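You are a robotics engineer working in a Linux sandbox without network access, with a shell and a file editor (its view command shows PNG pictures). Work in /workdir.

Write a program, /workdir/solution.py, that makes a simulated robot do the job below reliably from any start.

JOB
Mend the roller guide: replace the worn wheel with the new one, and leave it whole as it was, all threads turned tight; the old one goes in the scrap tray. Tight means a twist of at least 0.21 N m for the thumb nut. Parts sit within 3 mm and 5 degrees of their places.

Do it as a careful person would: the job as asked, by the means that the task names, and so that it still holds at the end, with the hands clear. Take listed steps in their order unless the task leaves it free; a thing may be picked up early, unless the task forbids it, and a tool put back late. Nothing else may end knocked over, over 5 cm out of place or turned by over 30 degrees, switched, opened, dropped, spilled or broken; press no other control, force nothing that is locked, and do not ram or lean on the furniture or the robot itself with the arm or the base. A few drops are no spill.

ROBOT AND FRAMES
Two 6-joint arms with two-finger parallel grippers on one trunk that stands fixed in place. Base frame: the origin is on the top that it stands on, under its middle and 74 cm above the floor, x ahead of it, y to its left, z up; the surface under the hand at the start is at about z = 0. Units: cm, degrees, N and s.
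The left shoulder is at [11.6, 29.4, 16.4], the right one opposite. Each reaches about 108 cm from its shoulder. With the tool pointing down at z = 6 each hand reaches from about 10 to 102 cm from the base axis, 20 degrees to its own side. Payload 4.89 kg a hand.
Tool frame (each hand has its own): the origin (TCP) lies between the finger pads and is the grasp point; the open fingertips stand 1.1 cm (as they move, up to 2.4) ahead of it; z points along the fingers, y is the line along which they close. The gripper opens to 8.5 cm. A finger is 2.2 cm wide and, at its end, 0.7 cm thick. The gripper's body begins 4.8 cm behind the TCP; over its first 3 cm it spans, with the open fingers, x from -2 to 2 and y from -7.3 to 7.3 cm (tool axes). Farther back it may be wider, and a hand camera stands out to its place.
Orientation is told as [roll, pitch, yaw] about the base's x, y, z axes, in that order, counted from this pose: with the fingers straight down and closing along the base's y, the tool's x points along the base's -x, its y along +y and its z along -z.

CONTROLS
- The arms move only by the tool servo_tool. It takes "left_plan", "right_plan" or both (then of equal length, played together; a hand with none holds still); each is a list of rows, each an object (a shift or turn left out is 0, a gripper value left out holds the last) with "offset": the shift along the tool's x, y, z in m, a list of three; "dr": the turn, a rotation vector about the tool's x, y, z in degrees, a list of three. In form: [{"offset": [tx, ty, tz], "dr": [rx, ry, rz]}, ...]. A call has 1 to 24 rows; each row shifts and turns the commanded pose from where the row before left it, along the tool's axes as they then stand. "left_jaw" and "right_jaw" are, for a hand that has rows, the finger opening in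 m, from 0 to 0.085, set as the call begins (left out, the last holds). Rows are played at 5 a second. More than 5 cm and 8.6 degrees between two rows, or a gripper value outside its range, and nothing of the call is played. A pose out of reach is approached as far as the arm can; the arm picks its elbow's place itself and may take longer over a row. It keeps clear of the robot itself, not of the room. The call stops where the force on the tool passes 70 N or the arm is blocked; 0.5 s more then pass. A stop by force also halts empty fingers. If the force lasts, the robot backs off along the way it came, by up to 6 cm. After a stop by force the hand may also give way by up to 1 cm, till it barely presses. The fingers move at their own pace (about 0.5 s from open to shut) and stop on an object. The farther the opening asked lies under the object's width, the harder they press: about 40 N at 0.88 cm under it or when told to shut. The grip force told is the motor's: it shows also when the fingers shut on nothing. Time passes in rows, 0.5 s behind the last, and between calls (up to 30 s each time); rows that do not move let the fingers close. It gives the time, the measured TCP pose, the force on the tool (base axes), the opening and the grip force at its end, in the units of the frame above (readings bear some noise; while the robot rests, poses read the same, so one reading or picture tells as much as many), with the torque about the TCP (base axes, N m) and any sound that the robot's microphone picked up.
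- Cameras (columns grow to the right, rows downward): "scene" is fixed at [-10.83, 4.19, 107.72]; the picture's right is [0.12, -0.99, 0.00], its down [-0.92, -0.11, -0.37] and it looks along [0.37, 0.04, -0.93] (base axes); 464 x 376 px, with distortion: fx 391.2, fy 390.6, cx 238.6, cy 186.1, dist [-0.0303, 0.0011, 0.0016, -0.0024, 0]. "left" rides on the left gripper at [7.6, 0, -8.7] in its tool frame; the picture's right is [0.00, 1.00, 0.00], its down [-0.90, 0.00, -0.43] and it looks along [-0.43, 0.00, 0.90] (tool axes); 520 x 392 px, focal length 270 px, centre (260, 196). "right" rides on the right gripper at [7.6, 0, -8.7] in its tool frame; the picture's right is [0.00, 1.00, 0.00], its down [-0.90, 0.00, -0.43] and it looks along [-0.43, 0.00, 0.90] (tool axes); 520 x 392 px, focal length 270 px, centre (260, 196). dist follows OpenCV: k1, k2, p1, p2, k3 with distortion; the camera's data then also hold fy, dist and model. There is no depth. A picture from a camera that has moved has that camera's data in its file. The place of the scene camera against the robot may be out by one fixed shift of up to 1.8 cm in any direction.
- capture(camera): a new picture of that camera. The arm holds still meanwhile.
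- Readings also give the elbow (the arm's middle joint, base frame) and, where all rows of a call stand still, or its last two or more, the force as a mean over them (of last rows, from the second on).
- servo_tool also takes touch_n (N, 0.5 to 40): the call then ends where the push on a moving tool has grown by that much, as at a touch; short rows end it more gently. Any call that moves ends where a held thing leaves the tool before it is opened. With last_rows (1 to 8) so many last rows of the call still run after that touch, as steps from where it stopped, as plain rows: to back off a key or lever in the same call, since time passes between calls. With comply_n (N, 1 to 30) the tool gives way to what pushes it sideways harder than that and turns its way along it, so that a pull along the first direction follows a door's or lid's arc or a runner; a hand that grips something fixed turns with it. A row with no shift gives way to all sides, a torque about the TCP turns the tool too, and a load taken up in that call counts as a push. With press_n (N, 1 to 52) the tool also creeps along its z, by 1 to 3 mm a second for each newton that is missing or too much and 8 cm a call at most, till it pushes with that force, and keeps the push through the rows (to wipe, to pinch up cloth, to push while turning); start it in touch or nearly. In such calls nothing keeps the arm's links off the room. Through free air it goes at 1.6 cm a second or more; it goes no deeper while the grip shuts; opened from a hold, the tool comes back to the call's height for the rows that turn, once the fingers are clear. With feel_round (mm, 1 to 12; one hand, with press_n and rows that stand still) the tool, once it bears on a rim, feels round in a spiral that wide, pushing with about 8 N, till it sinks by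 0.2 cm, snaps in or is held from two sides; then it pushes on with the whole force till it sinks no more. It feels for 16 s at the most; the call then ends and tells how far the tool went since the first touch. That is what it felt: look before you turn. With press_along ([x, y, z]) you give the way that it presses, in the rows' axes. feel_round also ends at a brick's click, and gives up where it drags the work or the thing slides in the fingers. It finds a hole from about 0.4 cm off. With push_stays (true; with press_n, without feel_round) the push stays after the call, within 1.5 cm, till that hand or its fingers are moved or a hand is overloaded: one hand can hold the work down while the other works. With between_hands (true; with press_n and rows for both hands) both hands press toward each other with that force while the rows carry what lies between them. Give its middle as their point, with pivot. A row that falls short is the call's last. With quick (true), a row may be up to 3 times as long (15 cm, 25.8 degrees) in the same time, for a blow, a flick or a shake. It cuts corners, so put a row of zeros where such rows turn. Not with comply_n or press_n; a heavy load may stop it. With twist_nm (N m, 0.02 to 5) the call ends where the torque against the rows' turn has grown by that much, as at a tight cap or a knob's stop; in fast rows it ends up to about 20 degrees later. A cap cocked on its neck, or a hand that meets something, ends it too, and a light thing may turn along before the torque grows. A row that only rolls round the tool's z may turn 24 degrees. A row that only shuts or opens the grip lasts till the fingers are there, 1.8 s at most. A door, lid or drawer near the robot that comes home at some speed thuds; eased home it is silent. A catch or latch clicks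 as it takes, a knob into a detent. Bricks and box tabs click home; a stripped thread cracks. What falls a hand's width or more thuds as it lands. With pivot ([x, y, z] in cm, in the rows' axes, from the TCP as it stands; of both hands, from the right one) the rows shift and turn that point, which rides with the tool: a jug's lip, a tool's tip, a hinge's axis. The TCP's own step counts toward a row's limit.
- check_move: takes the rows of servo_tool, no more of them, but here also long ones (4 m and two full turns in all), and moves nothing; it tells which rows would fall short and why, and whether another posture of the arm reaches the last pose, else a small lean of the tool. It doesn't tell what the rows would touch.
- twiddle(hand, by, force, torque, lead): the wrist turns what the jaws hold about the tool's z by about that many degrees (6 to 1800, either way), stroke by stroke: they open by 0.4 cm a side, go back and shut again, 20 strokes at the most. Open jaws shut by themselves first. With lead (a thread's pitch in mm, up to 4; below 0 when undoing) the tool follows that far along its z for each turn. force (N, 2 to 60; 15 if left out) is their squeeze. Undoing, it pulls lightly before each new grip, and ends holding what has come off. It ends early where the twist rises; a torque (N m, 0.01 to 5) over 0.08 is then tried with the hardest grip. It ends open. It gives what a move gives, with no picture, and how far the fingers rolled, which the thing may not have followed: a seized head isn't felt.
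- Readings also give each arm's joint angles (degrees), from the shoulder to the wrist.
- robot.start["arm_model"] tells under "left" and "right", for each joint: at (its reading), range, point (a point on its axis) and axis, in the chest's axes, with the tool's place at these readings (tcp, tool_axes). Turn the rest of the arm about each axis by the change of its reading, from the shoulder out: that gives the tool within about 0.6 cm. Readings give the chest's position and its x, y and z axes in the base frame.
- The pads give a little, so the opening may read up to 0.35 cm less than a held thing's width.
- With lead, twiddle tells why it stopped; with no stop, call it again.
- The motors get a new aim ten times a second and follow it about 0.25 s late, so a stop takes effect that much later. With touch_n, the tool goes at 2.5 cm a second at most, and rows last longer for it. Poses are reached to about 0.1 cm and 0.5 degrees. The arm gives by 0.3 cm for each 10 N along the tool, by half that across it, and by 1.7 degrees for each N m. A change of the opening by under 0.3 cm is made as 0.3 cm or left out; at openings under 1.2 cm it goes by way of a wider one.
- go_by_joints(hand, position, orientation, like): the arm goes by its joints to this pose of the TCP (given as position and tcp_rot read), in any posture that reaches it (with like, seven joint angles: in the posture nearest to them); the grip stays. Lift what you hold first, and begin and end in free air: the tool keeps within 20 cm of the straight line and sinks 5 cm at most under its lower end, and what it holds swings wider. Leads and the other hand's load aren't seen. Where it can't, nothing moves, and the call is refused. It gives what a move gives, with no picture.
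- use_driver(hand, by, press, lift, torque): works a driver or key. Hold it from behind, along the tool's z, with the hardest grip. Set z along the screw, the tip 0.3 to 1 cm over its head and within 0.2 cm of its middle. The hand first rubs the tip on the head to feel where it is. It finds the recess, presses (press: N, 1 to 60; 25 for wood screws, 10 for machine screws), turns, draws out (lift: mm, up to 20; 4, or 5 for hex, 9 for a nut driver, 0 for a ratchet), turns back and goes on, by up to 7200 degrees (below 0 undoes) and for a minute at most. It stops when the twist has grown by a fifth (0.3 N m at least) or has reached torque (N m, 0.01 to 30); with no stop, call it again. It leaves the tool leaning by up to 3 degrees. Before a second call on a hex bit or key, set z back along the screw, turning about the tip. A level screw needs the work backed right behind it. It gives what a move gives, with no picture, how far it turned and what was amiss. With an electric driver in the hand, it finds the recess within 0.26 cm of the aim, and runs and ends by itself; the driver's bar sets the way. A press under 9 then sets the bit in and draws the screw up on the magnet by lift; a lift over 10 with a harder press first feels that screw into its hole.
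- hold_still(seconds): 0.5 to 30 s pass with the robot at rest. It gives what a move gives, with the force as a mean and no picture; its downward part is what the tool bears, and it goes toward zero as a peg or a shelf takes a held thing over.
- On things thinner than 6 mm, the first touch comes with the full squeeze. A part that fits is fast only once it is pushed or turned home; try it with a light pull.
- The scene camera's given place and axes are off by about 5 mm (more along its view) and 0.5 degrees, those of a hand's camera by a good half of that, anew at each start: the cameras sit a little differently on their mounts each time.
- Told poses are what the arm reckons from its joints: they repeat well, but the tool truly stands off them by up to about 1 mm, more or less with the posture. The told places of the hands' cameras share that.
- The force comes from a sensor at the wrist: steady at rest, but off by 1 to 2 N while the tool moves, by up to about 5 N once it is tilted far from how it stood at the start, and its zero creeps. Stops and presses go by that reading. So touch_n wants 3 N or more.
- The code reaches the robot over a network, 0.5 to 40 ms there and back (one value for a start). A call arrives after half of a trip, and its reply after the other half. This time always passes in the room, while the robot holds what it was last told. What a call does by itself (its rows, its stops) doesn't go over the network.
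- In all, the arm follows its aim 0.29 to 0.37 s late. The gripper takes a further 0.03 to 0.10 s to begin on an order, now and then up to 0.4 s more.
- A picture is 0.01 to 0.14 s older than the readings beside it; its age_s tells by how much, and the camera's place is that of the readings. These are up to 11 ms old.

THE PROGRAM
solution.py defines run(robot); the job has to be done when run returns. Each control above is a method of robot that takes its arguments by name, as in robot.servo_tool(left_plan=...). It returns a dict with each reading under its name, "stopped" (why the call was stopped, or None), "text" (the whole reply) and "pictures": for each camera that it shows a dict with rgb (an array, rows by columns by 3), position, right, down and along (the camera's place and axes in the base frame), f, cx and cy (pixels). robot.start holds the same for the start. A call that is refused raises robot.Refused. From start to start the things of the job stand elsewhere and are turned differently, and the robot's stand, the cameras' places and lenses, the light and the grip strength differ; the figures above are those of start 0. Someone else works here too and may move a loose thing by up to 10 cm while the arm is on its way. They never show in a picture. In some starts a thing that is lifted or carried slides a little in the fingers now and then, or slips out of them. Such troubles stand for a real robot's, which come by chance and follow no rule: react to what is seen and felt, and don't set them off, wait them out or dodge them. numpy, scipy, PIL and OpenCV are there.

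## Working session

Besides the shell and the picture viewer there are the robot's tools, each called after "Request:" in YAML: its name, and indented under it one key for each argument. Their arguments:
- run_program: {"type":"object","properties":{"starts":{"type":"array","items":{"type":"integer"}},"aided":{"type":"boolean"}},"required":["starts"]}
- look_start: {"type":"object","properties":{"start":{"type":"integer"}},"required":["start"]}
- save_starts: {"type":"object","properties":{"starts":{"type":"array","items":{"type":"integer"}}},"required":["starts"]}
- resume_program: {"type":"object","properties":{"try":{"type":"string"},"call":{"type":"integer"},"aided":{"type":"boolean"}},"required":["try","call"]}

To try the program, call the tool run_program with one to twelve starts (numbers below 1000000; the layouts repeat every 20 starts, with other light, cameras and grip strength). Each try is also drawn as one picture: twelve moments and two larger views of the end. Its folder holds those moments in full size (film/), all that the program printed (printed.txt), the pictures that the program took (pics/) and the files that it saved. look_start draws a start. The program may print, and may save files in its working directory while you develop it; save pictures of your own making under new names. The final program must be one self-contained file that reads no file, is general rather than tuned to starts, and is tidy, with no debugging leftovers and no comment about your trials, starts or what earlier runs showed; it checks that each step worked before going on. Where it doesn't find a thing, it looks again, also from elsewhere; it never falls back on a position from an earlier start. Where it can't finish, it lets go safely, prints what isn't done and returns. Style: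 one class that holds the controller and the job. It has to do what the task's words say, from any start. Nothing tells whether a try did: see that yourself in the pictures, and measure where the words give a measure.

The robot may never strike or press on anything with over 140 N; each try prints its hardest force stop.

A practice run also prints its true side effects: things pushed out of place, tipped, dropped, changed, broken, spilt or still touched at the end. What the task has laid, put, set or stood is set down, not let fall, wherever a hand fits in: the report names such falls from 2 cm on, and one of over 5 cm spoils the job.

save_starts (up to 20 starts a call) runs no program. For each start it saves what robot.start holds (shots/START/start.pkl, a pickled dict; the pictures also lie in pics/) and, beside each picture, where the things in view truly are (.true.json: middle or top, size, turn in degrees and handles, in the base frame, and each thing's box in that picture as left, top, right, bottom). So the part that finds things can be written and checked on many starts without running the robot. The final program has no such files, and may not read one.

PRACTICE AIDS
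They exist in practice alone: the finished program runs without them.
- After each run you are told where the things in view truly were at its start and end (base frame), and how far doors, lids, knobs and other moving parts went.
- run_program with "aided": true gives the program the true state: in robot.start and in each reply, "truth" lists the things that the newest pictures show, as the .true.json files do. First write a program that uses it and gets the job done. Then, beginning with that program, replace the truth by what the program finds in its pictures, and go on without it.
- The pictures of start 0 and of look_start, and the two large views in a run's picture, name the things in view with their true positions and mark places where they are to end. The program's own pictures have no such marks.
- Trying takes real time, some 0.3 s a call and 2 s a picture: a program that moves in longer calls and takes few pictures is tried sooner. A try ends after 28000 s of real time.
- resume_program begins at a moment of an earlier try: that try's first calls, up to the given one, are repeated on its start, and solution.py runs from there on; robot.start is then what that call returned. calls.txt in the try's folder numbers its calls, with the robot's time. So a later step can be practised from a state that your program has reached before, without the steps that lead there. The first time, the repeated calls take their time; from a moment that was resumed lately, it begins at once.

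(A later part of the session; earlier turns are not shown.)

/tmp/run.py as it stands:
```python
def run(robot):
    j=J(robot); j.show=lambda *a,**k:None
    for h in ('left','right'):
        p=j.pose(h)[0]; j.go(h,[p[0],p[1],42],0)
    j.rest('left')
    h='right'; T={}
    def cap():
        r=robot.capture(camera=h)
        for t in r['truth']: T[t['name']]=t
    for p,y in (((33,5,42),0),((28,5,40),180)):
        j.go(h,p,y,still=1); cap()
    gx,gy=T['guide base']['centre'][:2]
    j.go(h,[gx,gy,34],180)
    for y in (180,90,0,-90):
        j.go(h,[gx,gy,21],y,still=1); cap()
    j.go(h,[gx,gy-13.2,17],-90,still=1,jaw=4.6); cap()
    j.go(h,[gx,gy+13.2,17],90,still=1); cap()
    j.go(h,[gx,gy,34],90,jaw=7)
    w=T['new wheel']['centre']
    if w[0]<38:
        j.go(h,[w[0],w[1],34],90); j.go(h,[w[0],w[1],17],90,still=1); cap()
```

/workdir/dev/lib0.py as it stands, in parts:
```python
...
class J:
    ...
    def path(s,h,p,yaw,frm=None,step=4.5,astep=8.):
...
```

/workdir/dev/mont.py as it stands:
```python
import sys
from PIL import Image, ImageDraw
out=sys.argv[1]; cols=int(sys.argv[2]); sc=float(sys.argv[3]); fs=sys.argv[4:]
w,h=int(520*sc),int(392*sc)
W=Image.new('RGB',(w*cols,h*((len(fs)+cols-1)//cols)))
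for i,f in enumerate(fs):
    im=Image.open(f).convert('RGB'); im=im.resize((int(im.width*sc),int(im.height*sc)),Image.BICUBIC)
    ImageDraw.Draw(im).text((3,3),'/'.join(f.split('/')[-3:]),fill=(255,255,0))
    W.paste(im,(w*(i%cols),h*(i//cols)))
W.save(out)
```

```bash
cd /workdir; python - <<'E'
import json,numpy as np,glob
for n in range(20):
    T={}
    for f in glob.glob(f'shots/{n}/pics/*.true.json'):
        for t in json.load(open(f))['things']: T[t['name']]=t
    g=T.get('guide base',T.get('tie bar',{'centre':[0,0]}))['centre']; w=T.get('new wheel',{}).get('centre'); s=T.get('scrap',{}); l=T['leaflet']
    a=np.radians(l['yaw']); u=np.array([np.cos(a),np.sin(a)]); v=np.array([-u[1],u[0]])
    c=np.array(l['centre'][:2]); cs=[c-9.65*v+k*21*u for k in(-1,1)]
    rr=lambda p,y: round(float(np.hypot(p[0]-6,p[1]-y)),1)
    print(n,g[:2],'wheel',w and w[:2],w and (rr(w,-42),rr(w,42)),'tray',s.get('top',[0,0])[:2],s.get('yaw'),rr(s.get('top',[0,0]),-42),'leaf',np.round(cs,0).tolist())
E
```

```text
0 [26.5, 10.0] wheel None None tray [19.8, -21.6] -93.0 24.6 leaf [[34.0, 36.0], [44.0, -4.0]]
1 [26.5, 5.0] wheel None None tray [0, 0] None 42.4 leaf [[47.0, 22.0], [41.0, -20.0]]
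2 [31.5, 5.0] wheel None None tray [32.8, -23.5] -122.0 32.6 leaf [[59.0, 20.0], [48.0, -20.0]]
3 [31.5, 5.0] wheel None None tray [23.6, -25.7] -90.0 24.0 leaf [[50.0, 35.0], [58.0, -6.0]]
4 [26.5, 5.0] wheel None None tray [36.3, -23.5] -91.0 35.5 leaf [[48.0, 17.0], [49.0, -25.0]]
5 [21.5, 10.0] wheel None None tray [10.6, -12.1] -90.0 30.3 leaf [[37.0, 23.0], [31.0, -18.0]]
6 [31.5, 10.0] wheel None None tray [27.5, -16.2] -80.0 33.6 leaf [[47.0, 32.0], [59.0, -8.0]]
7 [31.5, 5.0] wheel None None tray [33.4, -24.2] -69.0 32.7 leaf [[47.0, 17.0], [45.0, -25.0]]
8 [31.5, 10.0] wheel None None tray [40.6, -21.0] -63.0 40.5 leaf [[44.0, 33.0], [55.0, -8.0]]
9 [26.5, 5.0] wheel None None tray [20.5, -28.8] -66.0 19.6 leaf [[42.0, 18.0], [35.0, -24.0]]
10 [26.5, 10.0] wheel None None tray [39.9, -22.7] -78.0 39.0 leaf [[49.0, 45.0], [39.0, 4.0]]
11 [31.5, 5.0] wheel None None tray [32.0, -20.8] -97.0 33.5 leaf [[57.0, 32.0], [48.0, -9.0]]
12 [21.5, 0.0] wheel None None tray [28.8, -30.8] -78.0 25.4 leaf [[42.0, 32.0], [42.0, -10.0]]
13 [26.5, 5.0] wheel None None tray [14.3, -23.2] -123.0 20.6 leaf [[44.0, 35.0], [48.0, -7.0]]
14 [26.5, 10.0] wheel None None tray [30.1, -16.0] -86.0 35.5 leaf [[46.0, 44.0], [44.0, 2.0]]
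15 [31.5, 5.0] wheel None None tray [45.2, -24.8] -60.0 42.8 leaf [[54.0, 28.0], [56.0, -14.0]]
16 [31.5, -5.0] wheel None None tray [0, 0] None 42.4 leaf [[46.0, 8.0], [53.0, -34.0]]
17 [31.5, 0.0] wheel None None tray [25.1, -31.6] -83.0 21.7 leaf [[50.0, 32.0], [57.0, -9.0]]
18 [26.5, 0.0] wheel None None tray [19.4, -30.4] -86.0 17.7 leaf [[54.0, 13.0], [43.0, -28.0]]
19 [26.5, 0.0] wheel None None tray [25.1, -34.4] -90.0 20.6 leaf [[46.0, 22.0], [48.0, -20.0]]
```

```bash
cd /workdir; cat shots/*/pics/*.true.json | grep -o '"name": "[^"]*"' | sort | uniq -c; python - <<'E'
import json,numpy as np,glob
for n in range(20):
    W=set()
    for f in glob.glob(f'shots/{n}/pics/*.true.json'):
        for t in json.load(open(f))['things']:
            if 'wheel' in t['name'] and t['centre'][2]<1.5: W.add((t['name'],*t['centre'][:2]))
    print(n,W,end='; ')
E
```

```text
     24 "name": "black spacer"
     42 "name": "guide base"
     60 "name": "leaflet"
     30 "name": "scrap tray"
     54 "name": "scrap"
     39 "name": "tape measure"
    120 "name": "thumb nut"
     60 "name": "tie bar"
    354 "name": "wheel"
     60 "name": "worn wheel"
0 set(); 1 {('wheel', 35.1, 19.1)}; 2 {('wheel', 17.6, 13.4)}; 3 {('wheel', 27.5, 29.7)}; 4 {('wheel', 21.6, 28.9)}; 5 set(); 6 {('wheel', 41.6, 11.6)}; 7 {('wheel', 42.5, 22.4)}; 8 {('wheel', 17.4, 21.6)}; 9 {('wheel', 37.0, 27.0)}; 10 {('wheel', 15.8, 6.0)}; 11 {('wheel', 34.4, 31.1)}; 12 {('wheel', 33.5, 9.1)}; 13 {('wheel', 37.9, 13.7)}; 14 {('wheel', 17.5, 32.6)}; 15 {('wheel', 11.5, 19.2)}; 16 {('wheel', 24.7, 16.9)}; 17 {('wheel', 30.5, 28.4)}; 18 {('wheel', 15.5, -1.7)}; 19 {('wheel', 28.5, 33.6)}; 
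```

```bash
cd /workdir; sed -i "s/for t in r\['truth'\]: T\[t\['name'\]\]=t/for t in r['truth']: T['new wheel' if t['name']=='wheel' and t['centre'][2]<1.5 else t['name']]=t/; s/    w=T\['new wheel'\]\['centre'\]/    w=T['new wheel']['centre']; print('TRUTH',T['guide base']['centre'][:2],w[:2],T['scrap']['top'][:2],T['scrap']['yaw'])/; s/if w\[0\]<38/if w[0]<34/" /tmp/run.py; cat dev/lib0.py /tmp/run.py | sed 's/; print(s.st\[h+._joint angles.\],s.st\[h+._elbow.\])//' > solution.py; tail -22 solution.py
```

```text
        s.servo(h,[{'offset':[0,0,(pitch*a/360+extra)/n/100],'dr':[0,0,a/n]}]*n+[Z]*still,**k)
def run(robot):
    j=J(robot); j.show=lambda *a,**k:None
    for h in ('left','right'):
        p=j.pose(h)[0]; j.go(h,[p[0],p[1],42],0)
    j.rest('left')
    h='right'; T={}
    def cap():
        r=robot.capture(camera=h)
        for t in r['truth']: T['new wheel' if t['name']=='wheel' and t['centre'][2]<1.5 else t['name']]=t
    for p,y in (((33,5,42),0),((28,5,40),180)):
        j.go(h,p,y,still=1); cap()
    gx,gy=T['guide base']['centre'][:2]
    j.go(h,[gx,gy,34],180)
    for y in (180,90,0,-90):
        j.go(h,[gx,gy,21],y,still=1); cap()
    j.go(h,[gx,gy-13.2,17],-90,still=1,jaw=4.6); cap()
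    j.go(h,[gx,gy+13.2,17],90,still=1); cap()
    j.go(h,[gx,gy,34],90,jaw=7)
    w=T['new wheel']['centre']; print('TRUTH',T['guide base']['centre'][:2],w[:2],T['scrap']['top'][:2],T['scrap']['yaw'])
    if w[0]<34:
        j.go(h,[w[0],w[1],34],90); j.go(h,[w[0],w[1],17],90,still=1); cap()
```

Request:
run_program:
  starts: [0,2,3,5,6,8,9,10,12,13,16,18]
  aided: true

```text
start 0: the program ran to its end; ended at 40 s after 24 calls; force stops 0; side effects: none; picture: runs/008_start0/film.png
truly, at the start (base frame, cm): wheel middle [26.5, 17.4, 3.0], turned -90.0 degrees; wheel middle [26.5, 17.4, 7.0], turned -90.0 degrees; wheel middle [26.5, 10.0, 7.0], turned -90.0 degrees; wheel middle [26.5, 2.6, 3.0], turned -90.0 degrees; wheel middle [26.5, 2.6, 7.0], turned -90.0 degrees; tie bar middle [26.5, 10.0, 8.8], turned -90.0 degrees; thumb nut middle [26.5, 23.2, 10.6], turned -90.0 degrees; thumb nut middle [26.5, -3.2, 10.6], turned -90.0 degrees; worn wheel middle [26.5, 10.0, 3.0], turned -90.0 degrees; scrap top [19.8, -21.6, 0.4], turned -93.0 degrees; leaflet middle [48.3, 18.3, 13.3], turned -75.0 degrees; guide base middle [26.5, 10.0, 5.1], turned -90.0 degrees
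truly, at the end (base frame, cm): wheel middle [26.5, 17.4, 3.0], turned -90.0 degrees; wheel middle [26.5, 17.4, 7.0], turned -90.0 degrees; wheel middle [12.9, 27.8, 1.1], turned 24.0 degrees; wheel middle [26.5, 10.0, 7.0], turned -90.0 degrees; wheel middle [26.5, 2.6, 3.0], turned -90.0 degrees; wheel middle [26.5, 2.6, 7.0], turned -90.0 degrees; tie bar middle [26.5, 10.0, 8.8], turned -90.0 degrees; thumb nut middle [26.5, 23.2, 10.6], turned -90.0 degrees; thumb nut middle [26.5, -3.2, 10.6], turned -90.0 degrees; worn wheel middle [26.5, 10.0, 3.0], turned -90.0 degrees; scrap top [19.8, -21.6, 0.4], turned -93.0 degrees; guide base middle [26.5, 10.0, 5.1], turned -90.0 degrees; leaflet middle [48.3, 18.3, 13.3], turned -75.0 degrees
TRUTH [26.5, 10.0] [12.9, 27.8] [19.8, -21.6] -93.0

start 2: the program ran to its end; ended at 43 s after 25 calls; force stops 0; side effects: none; picture: runs/008_start2/film.png
truly, at the start (base frame, cm): wheel middle [31.5, 12.4, 3.0], turned -90.0 degrees; wheel middle [31.5, 12.4, 7.0], turned -90.0 degrees; wheel middle [17.6, 13.4, 1.1], turned 179.0 degrees; wheel middle [31.5, 5.0, 7.0], turned -90.0 degrees; wheel middle [31.5, -2.4, 3.0], turned -90.0 degrees; wheel middle [31.5, -2.4, 7.0], turned -90.0 degrees; tie bar middle [31.5, 5.0, 8.8], turned -90.0 degrees; thumb nut middle [31.5, 18.2, 10.6], turned -90.0 degrees; thumb nut middle [31.5, -8.2, 10.6], turned -90.0 degrees; worn wheel middle [31.5, 5.0, 3.0], turned -90.0 degrees; scrap top [32.8, -23.5, 0.4], turned -122.0 degrees; leaflet middle [62.5, -2.3, 13.3], turned -105.0 degrees; tape measure middle [69.0, -47.0, 3.3], turned -70.0 degrees; scrap tray middle [32.8, -23.5, 1.8], turned -122.0 degrees; guide base middle [31.5, 5.0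, 5.1], turned -90.0 degrees
truly, at the end (base frame, cm): wheel middle [31.5, 12.4, 3.0], turned -90.0 degrees; wheel middle [31.5, 12.4, 7.0], turned -90.0 degrees; wheel middle [17.6, 13.4, 1.1], turned 179.0 degrees; wheel middle [31.5, 5.0, 7.0], turned -90.0 degrees; tie bar middle [31.5, 5.0, 8.8], turned -90.0 degrees; thumb nut middle [31.5, 18.2, 10.6], turned -90.0 degrees; worn wheel middle [31.5, 5.0, 3.0], turned -90.0 degrees; scrap top [32.8, -23.5, 0.4], turned -122.0 degrees; guide base middle [31.5, 5.0, 5.1], turned -90.0 degrees; scrap tray middle [32.8, -23.5, 1.8], turned -122.0 degrees
TRUTH [31.5, 5.0] [17.6, 13.4] [32.8, -23.5] -122.0

start 3: the program ran to its end; ended at 42 s after 25 calls; force stops 0; side effects: none; picture: runs/008_start3/film.png
truly, at the start (base frame, cm): wheel middle [31.5, 12.4, 3.0], turned -90.0 degrees; wheel middle [31.5, 12.4, 7.0], turned -90.0 degrees; wheel middle [27.5, 29.7, 1.1], turned -128.0 degrees; wheel middle [31.5, 5.0, 7.0], turned -90.0 degrees; wheel middle [31.5, -2.4, 3.0], turned -90.0 degrees; wheel middle [31.5, -2.4, 7.0], turned -90.0 degrees; tie bar middle [31.5, 5.0, 8.8], turned -90.0 degrees; thumb nut middle [31.5, 18.2, 10.6], turned -90.0 degrees; thumb nut middle [31.5, -8.2, 10.6], turned -90.0 degrees; worn wheel middle [31.5, 5.0, 3.0], turned -90.0 degrees; scrap top [23.6, -25.7, 0.4], turned -90.0 degrees; leaflet middle [63.1, 16.5, 13.3], turned -79.0 degrees; guide base middle [31.5, 5.0, 5.1], turned -90.0 degrees
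truly, at the end (base frame, cm): wheel middle [31.5, 12.4, 3.0], turned -90.0 degrees; wheel middle [31.5, 12.4, 7.0], turned -90.0 degrees; wheel middle [27.5, 29.7, 1.1], turned -128.0 degrees; wheel middle [31.5, 5.0, 7.0], turned -90.0 degrees; wheel middle [31.5, -2.4, 3.0], turned -90.0 degrees; wheel middle [31.5, -2.4, 7.0], turned -90.0 degrees; tie bar middle [31.5, 5.0, 8.8], turned -90.0 degrees; thumb nut middle [31.5, 18.2, 10.6], turned -90.0 degrees; thumb nut middle [31.5, -8.2, 10.6], turned -90.0 degrees; worn wheel middle [31.5, 5.0, 3.0], turned -90.0 degrees; scrap top [23.6, -25.7, 0.4], turned -90.0 degrees; guide base middle [31.5, 5.0, 5.1], turned -90.0 degrees; leaflet middle [63.1, 16.5, 13.3], turned -79.0 degrees
TRUTH [31.5, 5.0] [27.5, 29.7] [23.6, -25.7] -90.0

start 5: the program ran to its end; ended at 38 s after 24 calls; force stops 0; side effects: none; picture: runs/008_start5/film.png
truly, at the start (base frame, cm): wheel middle [21.5, 17.4, 3.0], turned -90.0 degrees; wheel middle [21.5, 17.4, 7.0], turned -90.0 degrees; wheel middle [21.5, 10.0, 7.0], turned -90.0 degrees; wheel middle [21.5, 2.6, 3.0], turned -90.0 degrees; wheel middle [21.5, 2.6, 7.0], turned -90.0 degrees; tie bar middle [21.5, 10.0, 8.8], turned -90.0 degrees; thumb nut middle [21.5, 23.2, 10.6], turned -90.0 degrees; thumb nut middle [21.5, -3.2, 10.6], turned -90.0 degrees; worn wheel middle [21.5, 10.0, 3.0], turned -90.0 degrees; scrap top [10.6, -12.1, 0.4], turned -90.0 degrees; leaflet middle [43.6, 1.3, 13.3], turned -97.0 degrees
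truly, at the end (base frame, cm): wheel middle [21.5, 17.4, 3.0], turned -90.0 degrees; wheel middle [21.5, 17.4, 7.0], turned -90.0 degrees; wheel middle [10.7, 20.5, 1.1], turned -76.0 degrees; wheel middle [21.5, 10.0, 7.0], turned -90.0 degrees; wheel middle [21.5, 2.6, 3.0], turned -90.0 degrees; wheel middle [21.5, 2.6, 7.0], turned -90.0 degrees; tie bar middle [21.5, 10.0, 8.8], turned -90.0 degrees; thumb nut middle [21.5, 23.2, 10.6], turned -90.0 degrees; thumb nut middle [21.5, -3.2, 10.6], turned -90.0 degrees; worn wheel middle [21.5, 10.0, 3.0], turned -90.0 degrees; scrap top [10.6, -12.1, 0.4], turned -90.0 degrees; guide base middle [21.5, 10.0, 5.1], turned -90.0 degrees; scrap tray middle [10.6, -12.1, 1.8], turned -90.0 degrees; leaflet middle [43.6, 1.3, 13.3], turned -97.0 degrees
TRUTH [21.5, 10.0] [10.7, 20.5] [10.6, -12.1] -90.0

start 6: the program ran to its end; ended at 38 s after 21 calls; force stops 0; side effects: none; picture: runs/008_start6/film.png
truly, at the start (base frame, cm): wheel middle [31.5, 17.4, 3.0], turned -90.0 degrees; black spacer middle [31.5, 17.4, 5.0], turned -90.0 degrees; wheel middle [31.5, 17.4, 7.0], turned -90.0 degrees; wheel middle [41.6, 11.6, 1.1], turned -156.0 degrees; black spacer middle [31.5, 10.0, 5.0], turned -90.0 degrees; wheel middle [31.5, 10.0, 7.0], turned -90.0 degrees; wheel middle [31.5, 2.6, 3.0], turned -90.0 degrees; black spacer middle [31.5, 2.6, 5.0], turned -90.0 degrees; wheel middle [31.5, 2.6, 7.0], turned -90.0 degrees; tie bar middle [31.5, 10.0, 8.8], turned -90.0 degrees; thumb nut middle [31.5, 23.2, 10.6], turned -90.0 degrees; thumb nut middle [31.5, -3.2, 10.6], turned -90.0 degrees; worn wheel middle [31.5, 10.0, 3.0], turned -90.0 degrees; scrap top [27.5, -16.2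, 0.4], turned -80.0 degrees; leaflet middle [62.0, 14.5, 13.3], turned -73.0 degrees; guide base middle [31.5, 10.0, 5.1], turned -90.0 degrees
truly, at the end (base frame, cm): wheel middle [31.5, 17.4, 3.0], turned -90.0 degrees; black spacer middle [31.5, 17.4, 5.0], turned -90.0 degrees; wheel middle [31.5, 17.4, 7.0], turned -90.0 degrees; wheel middle [41.6, 11.6, 1.1], turned -156.0 degrees; black spacer middle [31.5, 10.0, 5.0], turned -90.0 degrees; wheel middle [31.5, 10.0, 7.0], turned -90.0 degrees; wheel middle [31.5, 2.6, 3.0], turned -90.0 degrees; black spacer middle [31.5, 2.6, 5.0], turned -90.0 degrees; wheel middle [31.5, 2.6, 7.0], turned -90.0 degrees; tie bar middle [31.5, 10.0, 8.8], turned -90.0 degrees; thumb nut middle [31.5, 23.2, 10.6], turned -90.0 degrees; thumb nut middle [31.5, -3.2, 10.6], turned -90.0 degrees; worn wheel middle [31.5, 10.0, 3.0], turned -90.0 degrees; scrap top [27.5, -16.2, 0.4], turned -80.0 degrees; guide base middle [31.5, 10.0, 5.1], turned -90.0 degrees; leaflet middle [62.0, 14.5, 13.3], turned -73.0 degrees
TRUTH [31.5, 10.0] [41.6, 11.6] [27.5, -16.2] -80.0

start 8: the program ran to its end; ended at 40 s after 24 calls; force stops 0; side effects: none; picture: runs/008_start8/film.png
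truly, at the start (base frame, cm): wheel middle [31.5, 17.4, 3.0], turned -90.0 degrees; wheel middle [31.5, 17.4, 7.0], turned -90.0 degrees; wheel middle [17.4, 21.6, 1.1], turned 40.0 degrees; wheel middle [31.5, 10.0, 7.0], turned -90.0 degrees; wheel middle [31.5, 2.6, 3.0], turned -90.0 degrees; wheel middle [31.5, 2.6, 7.0], turned -90.0 degrees; tie bar middle [31.5, 10.0, 8.8], turned -90.0 degrees; thumb nut middle [31.5, 23.2, 10.6], turned -90.0 degrees; thumb nut middle [31.5, -3.2, 10.6], turned -90.0 degrees; worn wheel middle [31.5, 10.0, 3.0], turned -90.0 degrees; scrap top [40.6, -21.0, 0.4], turned -63.0 degrees; scrap tray middle [40.6, -21.0, 1.8], turned -63.0 degrees; leaflet middle [58.8, 15.0, 13.3], turned -74.0 degrees; guide base middle [31.5, 10.0, 5.1], turned -90.0 degrees; tape measure middle [69.0, -42.0, 3.3], turned -70.0 degrees
truly, at the end (base frame, cm): wheel middle [31.5, 17.4, 3.0], turned -90.0 degrees; wheel middle [31.5, 17.4, 7.0], turned -90.0 degrees; wheel middle [17.4, 21.6, 1.1], turned 40.0 degrees; wheel middle [31.5, 10.0, 7.0], turned -90.0 degrees; wheel middle [31.5, 2.6, 3.0], turned -90.0 degrees; wheel middle [31.5, 2.6, 7.0], turned -90.0 degrees; tie bar middle [31.5, 10.0, 8.8], turned -90.0 degrees; thumb nut middle [31.5, 23.2, 10.6], turned -90.0 degrees; thumb nut middle [31.5, -3.2, 10.6], turned -90.0 degrees; worn wheel middle [31.5, 10.0, 3.0], turned -90.0 degrees; scrap top [40.6, -21.0, 0.4], turned -63.0 degrees; guide base middle [31.5, 10.0, 5.1], turned -90.0 degrees; leaflet middle [58.8, 15.0, 13.3], turned -74.0 degrees
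TRUTH [31.5, 10.0] [17.4, 21.6] [40.6, -21.0] -63.0

start 9: the program ran to its end; ended at 37 s after 22 calls; force stops 0; side effects: none; picture: runs/008_start9/film.png
truly, at the start (base frame, cm): wheel middle [26.5, 12.4, 3.0], turned -90.0 degrees; wheel middle [26.5, 12.4, 7.0], turned -90.0 degrees; wheel middle [37.0, 27.0, 1.1], turned 0.0 degrees; wheel middle [26.5, 5.0, 7.0], turned -90.0 degrees; wheel middle [26.5, -2.4, 3.0], turned -90.0 degrees; wheel middle [26.5, -2.4, 7.0], turned -90.0 degrees; tie bar middle [26.5, 5.0, 8.8], turned -90.0 degrees; thumb nut middle [26.5, 18.2, 10.6], turned -90.0 degrees; thumb nut middle [26.5, -8.2, 10.6], turned -90.0 degrees; worn wheel middle [26.5, 5.0, 3.0], turned -90.0 degrees; scrap top [20.5, -28.8, 0.4], turned -66.0 degrees; leaflet middle [48.1, -4.4, 13.3], turned -99.0 degrees; tape measure middle [64.0, -47.0, 3.3], turned -70.0 degrees; scrap tray middle [20.5, -28.8, 1.8], turned -66.0 degrees
truly, at the end (base frame, cm): wheel middle [26.5, 12.4, 3.0], turned -90.0 degrees; wheel middle [26.5, 12.4, 7.0], turned -90.0 degrees; wheel middle [37.0, 27.0, 1.1], turned 0.0 degrees; wheel middle [26.5, 5.0, 7.0], turned -90.0 degrees; wheel middle [26.5, -2.4, 3.0], turned -90.0 degrees; wheel middle [26.5, -2.4, 7.0], turned -90.0 degrees; tie bar middle [26.5, 5.0, 8.8], turned -90.0 degrees; thumb nut middle [26.5, 18.2, 10.6], turned -90.0 degrees; thumb nut middle [26.5, -8.2, 10.6], turned -90.0 degrees; worn wheel middle [26.5, 5.0, 3.0], turned -90.0 degrees; scrap top [20.5, -28.8, 0.4], turned -66.0 degrees; guide base middle [26.5, 5.0, 5.1], turned -90.0 degrees; leaflet middle [48.1, -4.4, 13.3], turned -99.0 degrees
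TRUTH [26.5, 5.0] [37.0, 27.0] [20.5, -28.8] -66.0

start 10: the program ran to its end; ended at 41 s after 25 calls; force stops 0; side effects: none; picture: runs/008_start10/film.png
truly, at the start (base frame, cm): wheel middle [26.5, 17.4, 3.0], turned -90.0 degrees; wheel middle [26.5, 17.4, 7.0], turned -90.0 degrees; wheel middle [15.8, 6.0, 1.1], turned -38.0 degrees; wheel middle [26.5, 10.0, 7.0], turned -90.0 degrees; wheel middle [26.5, 2.6, 3.0], turned -90.0 degrees; wheel middle [26.5, 2.6, 7.0], turned -90.0 degrees; tie bar middle [26.5, 10.0, 8.8], turned -90.0 degrees; thumb nut middle [26.5, 23.2, 10.6], turned -90.0 degrees; thumb nut middle [26.5, -3.2, 10.6], turned -90.0 degrees; worn wheel middle [26.5, 10.0, 3.0], turned -90.0 degrees; scrap top [39.9, -22.7, 0.4], turned -78.0 degrees; leaflet middle [53.5, 22.2, 13.3], turned -103.0 degrees; scrap tray middle [39.9, -22.7, 1.8], turned -78.0 degrees; tape measure middle [64.0, -42.0, 3.3], turned -70.0 degrees
truly, at the end (base frame, cm): wheel middle [26.5, 17.4, 3.0], turned -90.0 degrees; wheel middle [26.5, 17.4, 7.0], turned -90.0 degrees; wheel middle [15.8, 6.0, 1.1], turned -38.0 degrees; wheel middle [26.5, 10.0, 7.0], turned -90.0 degrees; wheel middle [26.5, 2.6, 3.0], turned -90.0 degrees; wheel middle [26.5, 2.6, 7.0], turned -90.0 degrees; tie bar middle [26.5, 10.0, 8.8], turned -90.0 degrees; thumb nut middle [26.5, 23.2, 10.6], turned -90.0 degrees; thumb nut middle [26.5, -3.2, 10.6], turned -90.0 degrees; worn wheel middle [26.5, 10.0, 3.0], turned -90.0 degrees; scrap top [39.9, -22.7, 0.4], turned -78.0 degrees; guide base middle [26.5, 10.0, 5.1], turned -90.0 degrees; scrap tray middle [39.9, -22.7, 1.8], turned -78.0 degrees; leaflet middle [53.5, 22.2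, 13.3], turned -103.0 degrees
TRUTH [26.5, 10.0] [15.8, 6.0] [39.9, -22.7] -78.0

start 12: the program ran to its end; ended at 42 s after 25 calls; force stops 0; side effects: none; picture: runs/008_start12/film.png
truly, at the start (base frame, cm): wheel middle [21.5, 7.4, 3.0], turned -90.0 degrees; wheel middle [21.5, 7.4, 7.0], turned -90.0 degrees; wheel middle [33.5, 9.1, 1.1], turned -22.0 degrees; wheel middle [21.5, 0.0, 7.0], turned -90.0 degrees; wheel middle [21.5, -7.4, 3.0], turned -90.0 degrees; wheel middle [21.5, -7.4, 7.0], turned -90.0 degrees; tie bar middle [21.5, 0.0, 8.8], turned -90.0 degrees; thumb nut middle [21.5, 13.2, 10.6], turned -90.0 degrees; thumb nut middle [21.5, -13.2, 10.6], turned -90.0 degrees; worn wheel middle [21.5, 0.0, 3.0], turned -90.0 degrees; scrap top [28.8, -30.8, 0.4], turned -78.0 degrees; leaflet middle [51.6, 11.1, 13.3], turned -91.0 degrees; scrap tray middle [28.8, -30.8, 1.8], turned -78.0 degrees; tape measure middle [59.0, -52.0, 3.3], turned -70.0 degrees; guide base middle [21.5, 0.0, 5.1], turned -90.0 degrees
truly, at the end (base frame, cm): wheel middle [21.5, 7.4, 3.0], turned -90.0 degrees; wheel middle [21.5, 7.4, 7.0], turned -90.0 degrees; wheel middle [33.5, 9.1, 1.1], turned -22.0 degrees; wheel middle [21.5, 0.0, 7.0], turned -90.0 degrees; wheel middle [21.5, -7.4, 3.0], turned -90.0 degrees; wheel middle [21.5, -7.4, 7.0], turned -90.0 degrees; tie bar middle [21.5, 0.0, 8.8], turned -90.0 degrees; thumb nut middle [21.5, 13.2, 10.6], turned -90.0 degrees; thumb nut middle [21.5, -13.2, 10.6], turned -90.0 degrees; worn wheel middle [21.5, 0.0, 3.0], turned -90.0 degrees; scrap top [28.8, -30.8, 0.4], turned -78.0 degrees; leaflet middle [51.6, 11.1, 13.3], turned -91.0 degrees; guide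 base middle [21.5, 0.0, 5.1], turned -90.0 degrees; scrap tray middle [28.8, -30.8, 1.8], turned -78.0 degrees
TRUTH [21.5, 0.0] [33.5, 9.1] [28.8, -30.8] -78.0

start 13: the program ran to its end; ended at 36 s after 21 calls; force stops 0; side effects: none; picture: runs/008_start13/film.png
truly, at the start (base frame, cm): wheel middle [26.5, 12.4, 3.0], turned -90.0 degrees; wheel middle [26.5, 12.4, 7.0], turned -90.0 degrees; wheel middle [37.9, 13.7, 1.1], turned -136.0 degrees; wheel middle [26.5, 5.0, 7.0], turned -90.0 degrees; wheel middle [26.5, -2.4, 3.0], turned -90.0 degrees; wheel middle [26.5, -2.4, 7.0], turned -90.0 degrees; tie bar middle [26.5, 5.0, 8.8], turned -90.0 degrees; thumb nut middle [26.5, 18.2, 10.6], turned -90.0 degrees; thumb nut middle [26.5, -8.2, 10.6], turned -90.0 degrees; worn wheel middle [26.5, 5.0, 3.0], turned -90.0 degrees; scrap top [14.3, -23.2, 0.4], turned -123.0 degrees; leaflet middle [55.4, 14.5, 13.3], turned -85.0 degrees; tape measure middle [64.0, -47.0, 3.3], turned -70.0 degrees; guide base middle [26.5, 5.0, 5.1], turned -90.0 degrees
truly, at the end (base frame, cm): wheel middle [26.5, 12.4, 3.0], turned -90.0 degrees; wheel middle [26.5, 12.4, 7.0], turned -90.0 degrees; wheel middle [37.9, 13.7, 1.1], turned -136.0 degrees; wheel middle [26.5, 5.0, 7.0], turned -90.0 degrees; wheel middle [26.5, -2.4, 3.0], turned -90.0 degrees; wheel middle [26.5, -2.4, 7.0], turned -90.0 degrees; tie bar middle [26.5, 5.0, 8.8], turned -90.0 degrees; thumb nut middle [26.5, 18.2, 10.6], turned -90.0 degrees; thumb nut middle [26.5, -8.2, 10.6], turned -90.0 degrees; worn wheel middle [26.5, 5.0, 3.0], turned -90.0 degrees; scrap top [14.3, -23.2, 0.4], turned -123.0 degrees; guide base middle [26.5, 5.0, 5.1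], turned -90.0 degrees; leaflet middle [55.4, 14.5, 13.3], turned -85.0 degrees
TRUTH [26.5, 5.0] [37.9, 13.7] [14.3, -23.2] -123.0

start 16: the program ran to its end; ended at 43 s after 25 calls; force stops 0; side effects: none; picture: runs/008_start16/film.png
truly, at the start (base frame, cm): wheel middle [31.5, 2.4, 3.0], turned -90.0 degrees; wheel middle [31.5, 2.4, 7.0], turned -90.0 degrees; wheel middle [24.7, 16.9, 1.1], turned -94.0 degrees; wheel middle [31.5, -5.0, 7.0], turned -90.0 degrees; wheel middle [31.5, -12.4, 3.0], turned -90.0 degrees; wheel middle [31.5, -12.4, 7.0], turned -90.0 degrees; tie bar middle [31.5, -5.0, 8.8], turned -90.0 degrees; thumb nut middle [31.5, 8.2, 10.6], turned -90.0 degrees; thumb nut middle [31.5, -18.2, 10.6], turned -90.0 degrees; worn wheel middle [31.5, -5.0, 3.0], turned -90.0 degrees; tape measure middle [69.0, -57.0, 3.3], turned -70.0 degrees; leaflet middle [59.2, -11.3, 13.3], turned -80.0 degrees; guide base middle [31.5, -5.0, 5.1], turned -90.0 degrees
truly, at the end (base frame, cm): wheel middle [31.5, 2.4, 3.0], turned -90.0 degrees; wheel middle [31.5, 2.4, 7.0], turned -90.0 degrees; wheel middle [24.7, 16.9, 1.1], turned -94.0 degrees; wheel middle [31.5, -5.0, 7.0], turned -90.0 degrees; wheel middle [31.5, -12.4, 3.0], turned -90.0 degrees; wheel middle [31.5, -12.4, 7.0], turned -90.0 degrees; tie bar middle [31.5, -5.0, 8.8], turned -90.0 degrees; thumb nut middle [31.5, 8.2, 10.6], turned -90.0 degrees; worn wheel middle [31.5, -5.0, 3.0], turned -90.0 degrees; guide base middle [31.5, -5.0, 5.1], turned -90.0 degrees; leaflet middle [59.2, -11.3, 13.3], turned -80.0 degrees
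TRUTH [31.5, -5.0] [24.7, 16.9] [30.7, -33.4] -65.0

start 18: the program ran to its end; ended at 42 s after 25 calls; force stops 0; side effects: none; picture: runs/008_start18/film.png
truly, at the start (base frame, cm): wheel middle [26.5, 7.4, 3.0], turned -90.0 degrees; wheel middle [26.5, 7.4, 7.0], turned -90.0 degrees; wheel middle [15.5, -1.7, 1.1], turned 96.0 degrees; wheel middle [26.5, 0.0, 7.0], turned -90.0 degrees; wheel middle [26.5, -7.4, 3.0], turned -90.0 degrees; wheel middle [26.5, -7.4, 7.0], turned -90.0 degrees; tie bar middle [26.5, 0.0, 8.8], turned -90.0 degrees; thumb nut middle [26.5, 13.2, 10.6], turned -90.0 degrees; thumb nut middle [26.5, -13.2, 10.6], turned -90.0 degrees; worn wheel middle [26.5, 0.0, 3.0], turned -90.0 degrees; scrap top [19.4, -30.4, 0.4], turned -86.0 degrees; leaflet middle [57.5, -9.9, 13.3], turned -105.0 degrees; tape measure middle [64.0, -52.0, 3.3], turned -70.0 degrees
truly, at the end (base frame, cm): wheel middle [26.5, 7.4, 3.0], turned -90.0 degrees; wheel middle [26.5, 7.4, 7.0], turned -90.0 degrees; wheel middle [15.5, -1.7, 1.1], turned 96.0 degrees; wheel middle [26.5, 0.0, 7.0], turned -90.0 degrees; wheel middle [26.5, -7.4, 3.0], turned -90.0 degrees; wheel middle [26.5, -7.4, 7.0], turned -90.0 degrees; tie bar middle [26.5, 0.0, 8.8], turned -90.0 degrees; thumb nut middle [26.5, 13.2, 10.6], turned -90.0 degrees; thumb nut middle [26.5, -13.2, 10.6], turned -90.0 degrees; worn wheel middle [26.5, 0.0, 3.0], turned -90.0 degrees; scrap top [19.4, -30.4, 0.4], turned -86.0 degrees; guide base middle [26.5, 0.0, 5.1], turned -90.0 degrees; scrap tray middle [19.4, -30.4, 1.8], turned -86.0 degrees; leaflet middle [57.5, -9.9, 13.3], turned -105.0 degrees
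TRUTH [26.5, 0.0] [15.5, -1.7] [19.4, -30.4] -86.0
```

```bash
cd /workdir; for s in 0 2 3 5 6 8 9 10 12 13 16 18; do ls runs/008_start$s/pics/*_right.png | sed -n 4p; done > /tmp/l1; python dev/mont.py dev/m.png 4 0.75 $(cat /tmp/l1); ls runs/008_start0/pics; cat runs/008_start0/calls.txt | head -30 | cut -c1-150
```

```text
000_left.json
000_left.png
000_right.json
000_right.png
000_scene.json
000_scene.png
006_right.json
006_right.png
009_right.json
009_right.png
012_right.json
012_right.png
015_right.json
015_right.png
017_right.json
017_right.png
020_right.json
020_right.png
022_right.json
022_right.png
025_right.json
025_right.png
030_right.json
030_right.png
1 1.5 s servo_tool
2 2.7 s servo_tool
3 7.8 s servo_tool
4 10.1 s servo_tool
5 10.1 s capture
6 15.5 s servo_tool
7 15.6 s capture
8 16.6 s servo_tool
9 18.1 s servo_tool
10 18.1 s capture
11 21.3 s servo_tool
12 21.4 s capture
13 24.6 s servo_tool
14 24.6 s capture
15 27.9 s servo_tool
16 27.9 s capture
17 29.6 s servo_tool
18 29.6 s capture
19 35.1 s servo_tool
20 35.1 s capture
21 36.7 s servo_tool
22 38.6 s servo_tool
23 40.2 s servo_tool
24 40.3 s capture
```

View /workdir/dev/m.png

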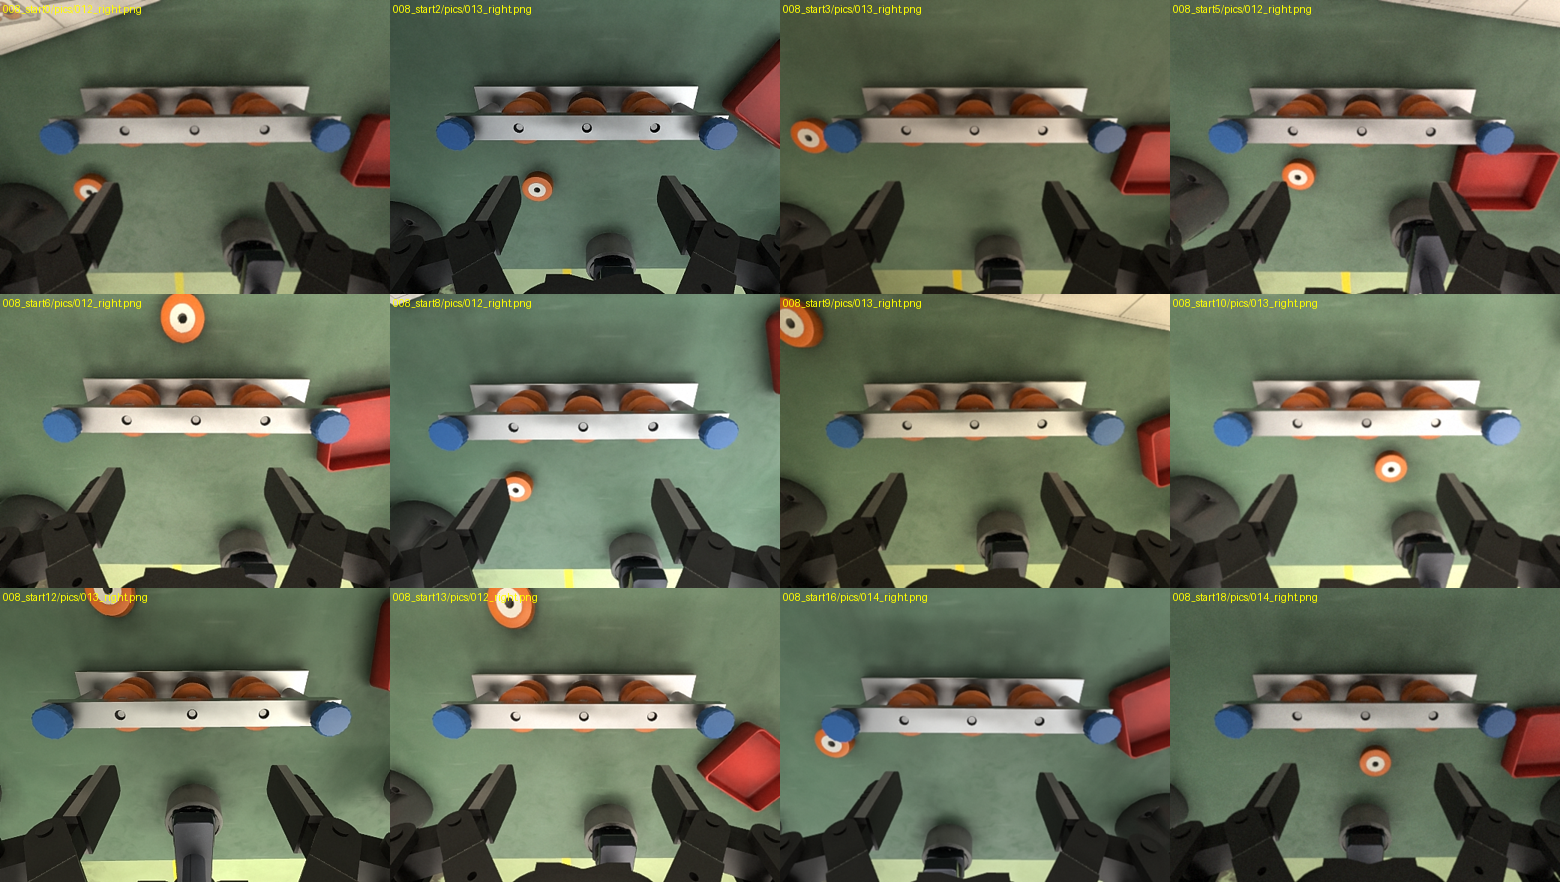

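```bash
cd /workdir; cat > dev/data.py <<'E'
import json,glob,re,numpy as np
from PIL import Image
def load(png):
    d=json.load(open(png[:-4]+'.json')); d['rgb']=np.array(Image.open(png).convert('RGB'))
    for k in('position','right','down','along'): d[k]=np.array(d[k],float)
    d['name']=png; return d
def pics(run,cam='right'): return [load(p) for p in sorted(glob.glob(f'/workdir/runs/{run}/pics/*_{cam}.png'))]
S8=[0,2,3,5,6,8,9,10,12,13,16,18]
def truth8(s):
    t=open(f'/workdir/runs/008_start{s}/printed.txt').read()
    v=[float(x) for x in re.findall(r'-?\d+\.\d+',t[t.index('TRUTH'):])]
    return v[:2],v[2:4],v[4:7]
def proj(d,P):
    q=(np.array(P,float)-d['position'])@np.array([d['right'],d['down'],d['along']]).T
    return q[...,:2]/q[...,2:]*d['f']+[d['cx'],d['cy']]
E
python - <<'E'
import sys; sys.path.insert(0,'dev')
from data import *
import cv2
np.set_printoptions(precision=2,suppress=True,linewidth=200)
allp=[]
for s in S8:
    P=pics(f'008_start{s}')[1:]
    tabs=[]
    for d in P:
        im=cv2.GaussianBlur(d['rgb'].astype(np.float32),(0,0),1)+6
        L=np.log(im); a=L[...,0]-L[...,1]; b=L[...,2]-L[...,1]
        g=(a<-0.02)&(b<-0.05)&(im[...,1]>45)
        tabs.append([np.median(a[g]),np.median(b[g]),np.median(im[...,1][g]),g.mean()])
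    tabs=np.array(tabs); print(s,'table',tabs.mean(0),tabs.std(0))
    t=np.median(tabs,0)
    for d in P:
        im=cv2.GaussianBlur(d['rgb'].astype(np.float32),(0,0),1)+6
        L=np.log(im); allp.append(np.stack([L[...,0]-L[...,1]-t[0],L[...,2]-L[...,1]-t[1],*d['rgb'].transpose(2,0,1)],-1)[::2,::2].reshape(-1,5))
A=np.concatenate(allp)
img=np.zeros((700,900,3)); n=np.zeros((700,900))
x=np.clip((A[:,0]+1)*300,0,899).astype(int); y=np.clip((1.2-A[:,1])*300,0,699).astype(int)
np.add.at(img,(y,x),A[:,2:]); np.add.at(n,(y,x),1)
im=np.where(n[...,None]>3,img/np.maximum(n,1)[...,None],255).astype(np.uint8).copy()
for lv in (30,300,3000):
    cs,_=cv2.findContours((cv2.GaussianBlur(n,(0,0),2)>lv).astype(np.uint8),cv2.RETR_LIST,cv2.CHAIN_APPROX_NONE); cv2.drawContours(im,cs,-1,(255,255,0),1)
for v in np.arange(-1,2,.25): cv2.line(im,(int((v+1)*300),690),(int((v+1)*300),699),(0,0,0)); cv2.putText(im,'%g'%v,(int((v+1)*300),688),0,.4,(0,0,0))
for v in np.arange(-1,1.2,.25): cv2.putText(im,'-%g'%v if 0 else '%g'%v,(2,int((1.2-v)*300)+4),0,.4,(0,0,0))
Image.fromarray(im).save('dev/m.png')
E
```

```text
0 table [ -0.15  -0.23 109.     0.56] [0.01 0.   5.09 0.07]
2 table [ -0.22  -0.17 104.72   0.64] [0.01 0.01 7.9  0.04]
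3 table [ -0.12  -0.29 108.28   0.64] [0.01 0.01 7.24 0.06]
5 table [ -0.14  -0.22 109.16   0.52] [0.01 0.01 6.1  0.08]
6 table [ -0.14  -0.26 143.02   0.61] [ 0.01  0.01 11.81  0.04]
8 table [ -0.2   -0.18 133.68   0.69] [ 0.01  0.01 10.82  0.06]
9 table [ -0.13  -0.33 107.81   0.52] [0.01 0.01 6.96 0.06]
10 table [ -0.15  -0.23 157.26   0.59] [0.01 0.01 9.26 0.04]
12 table [ -0.18  -0.26 112.82   0.6 ] [0.01 0.01 5.21 0.09]
13 table [ -0.15  -0.24 149.03   0.61] [0.01 0.01 7.09 0.04]
16 table [ -0.2   -0.19 126.81   0.66] [ 0.01  0.01 10.26  0.07]
18 table [ -0.18  -0.22 110.21   0.62] [0.01 0.01 4.42 0.05]
```

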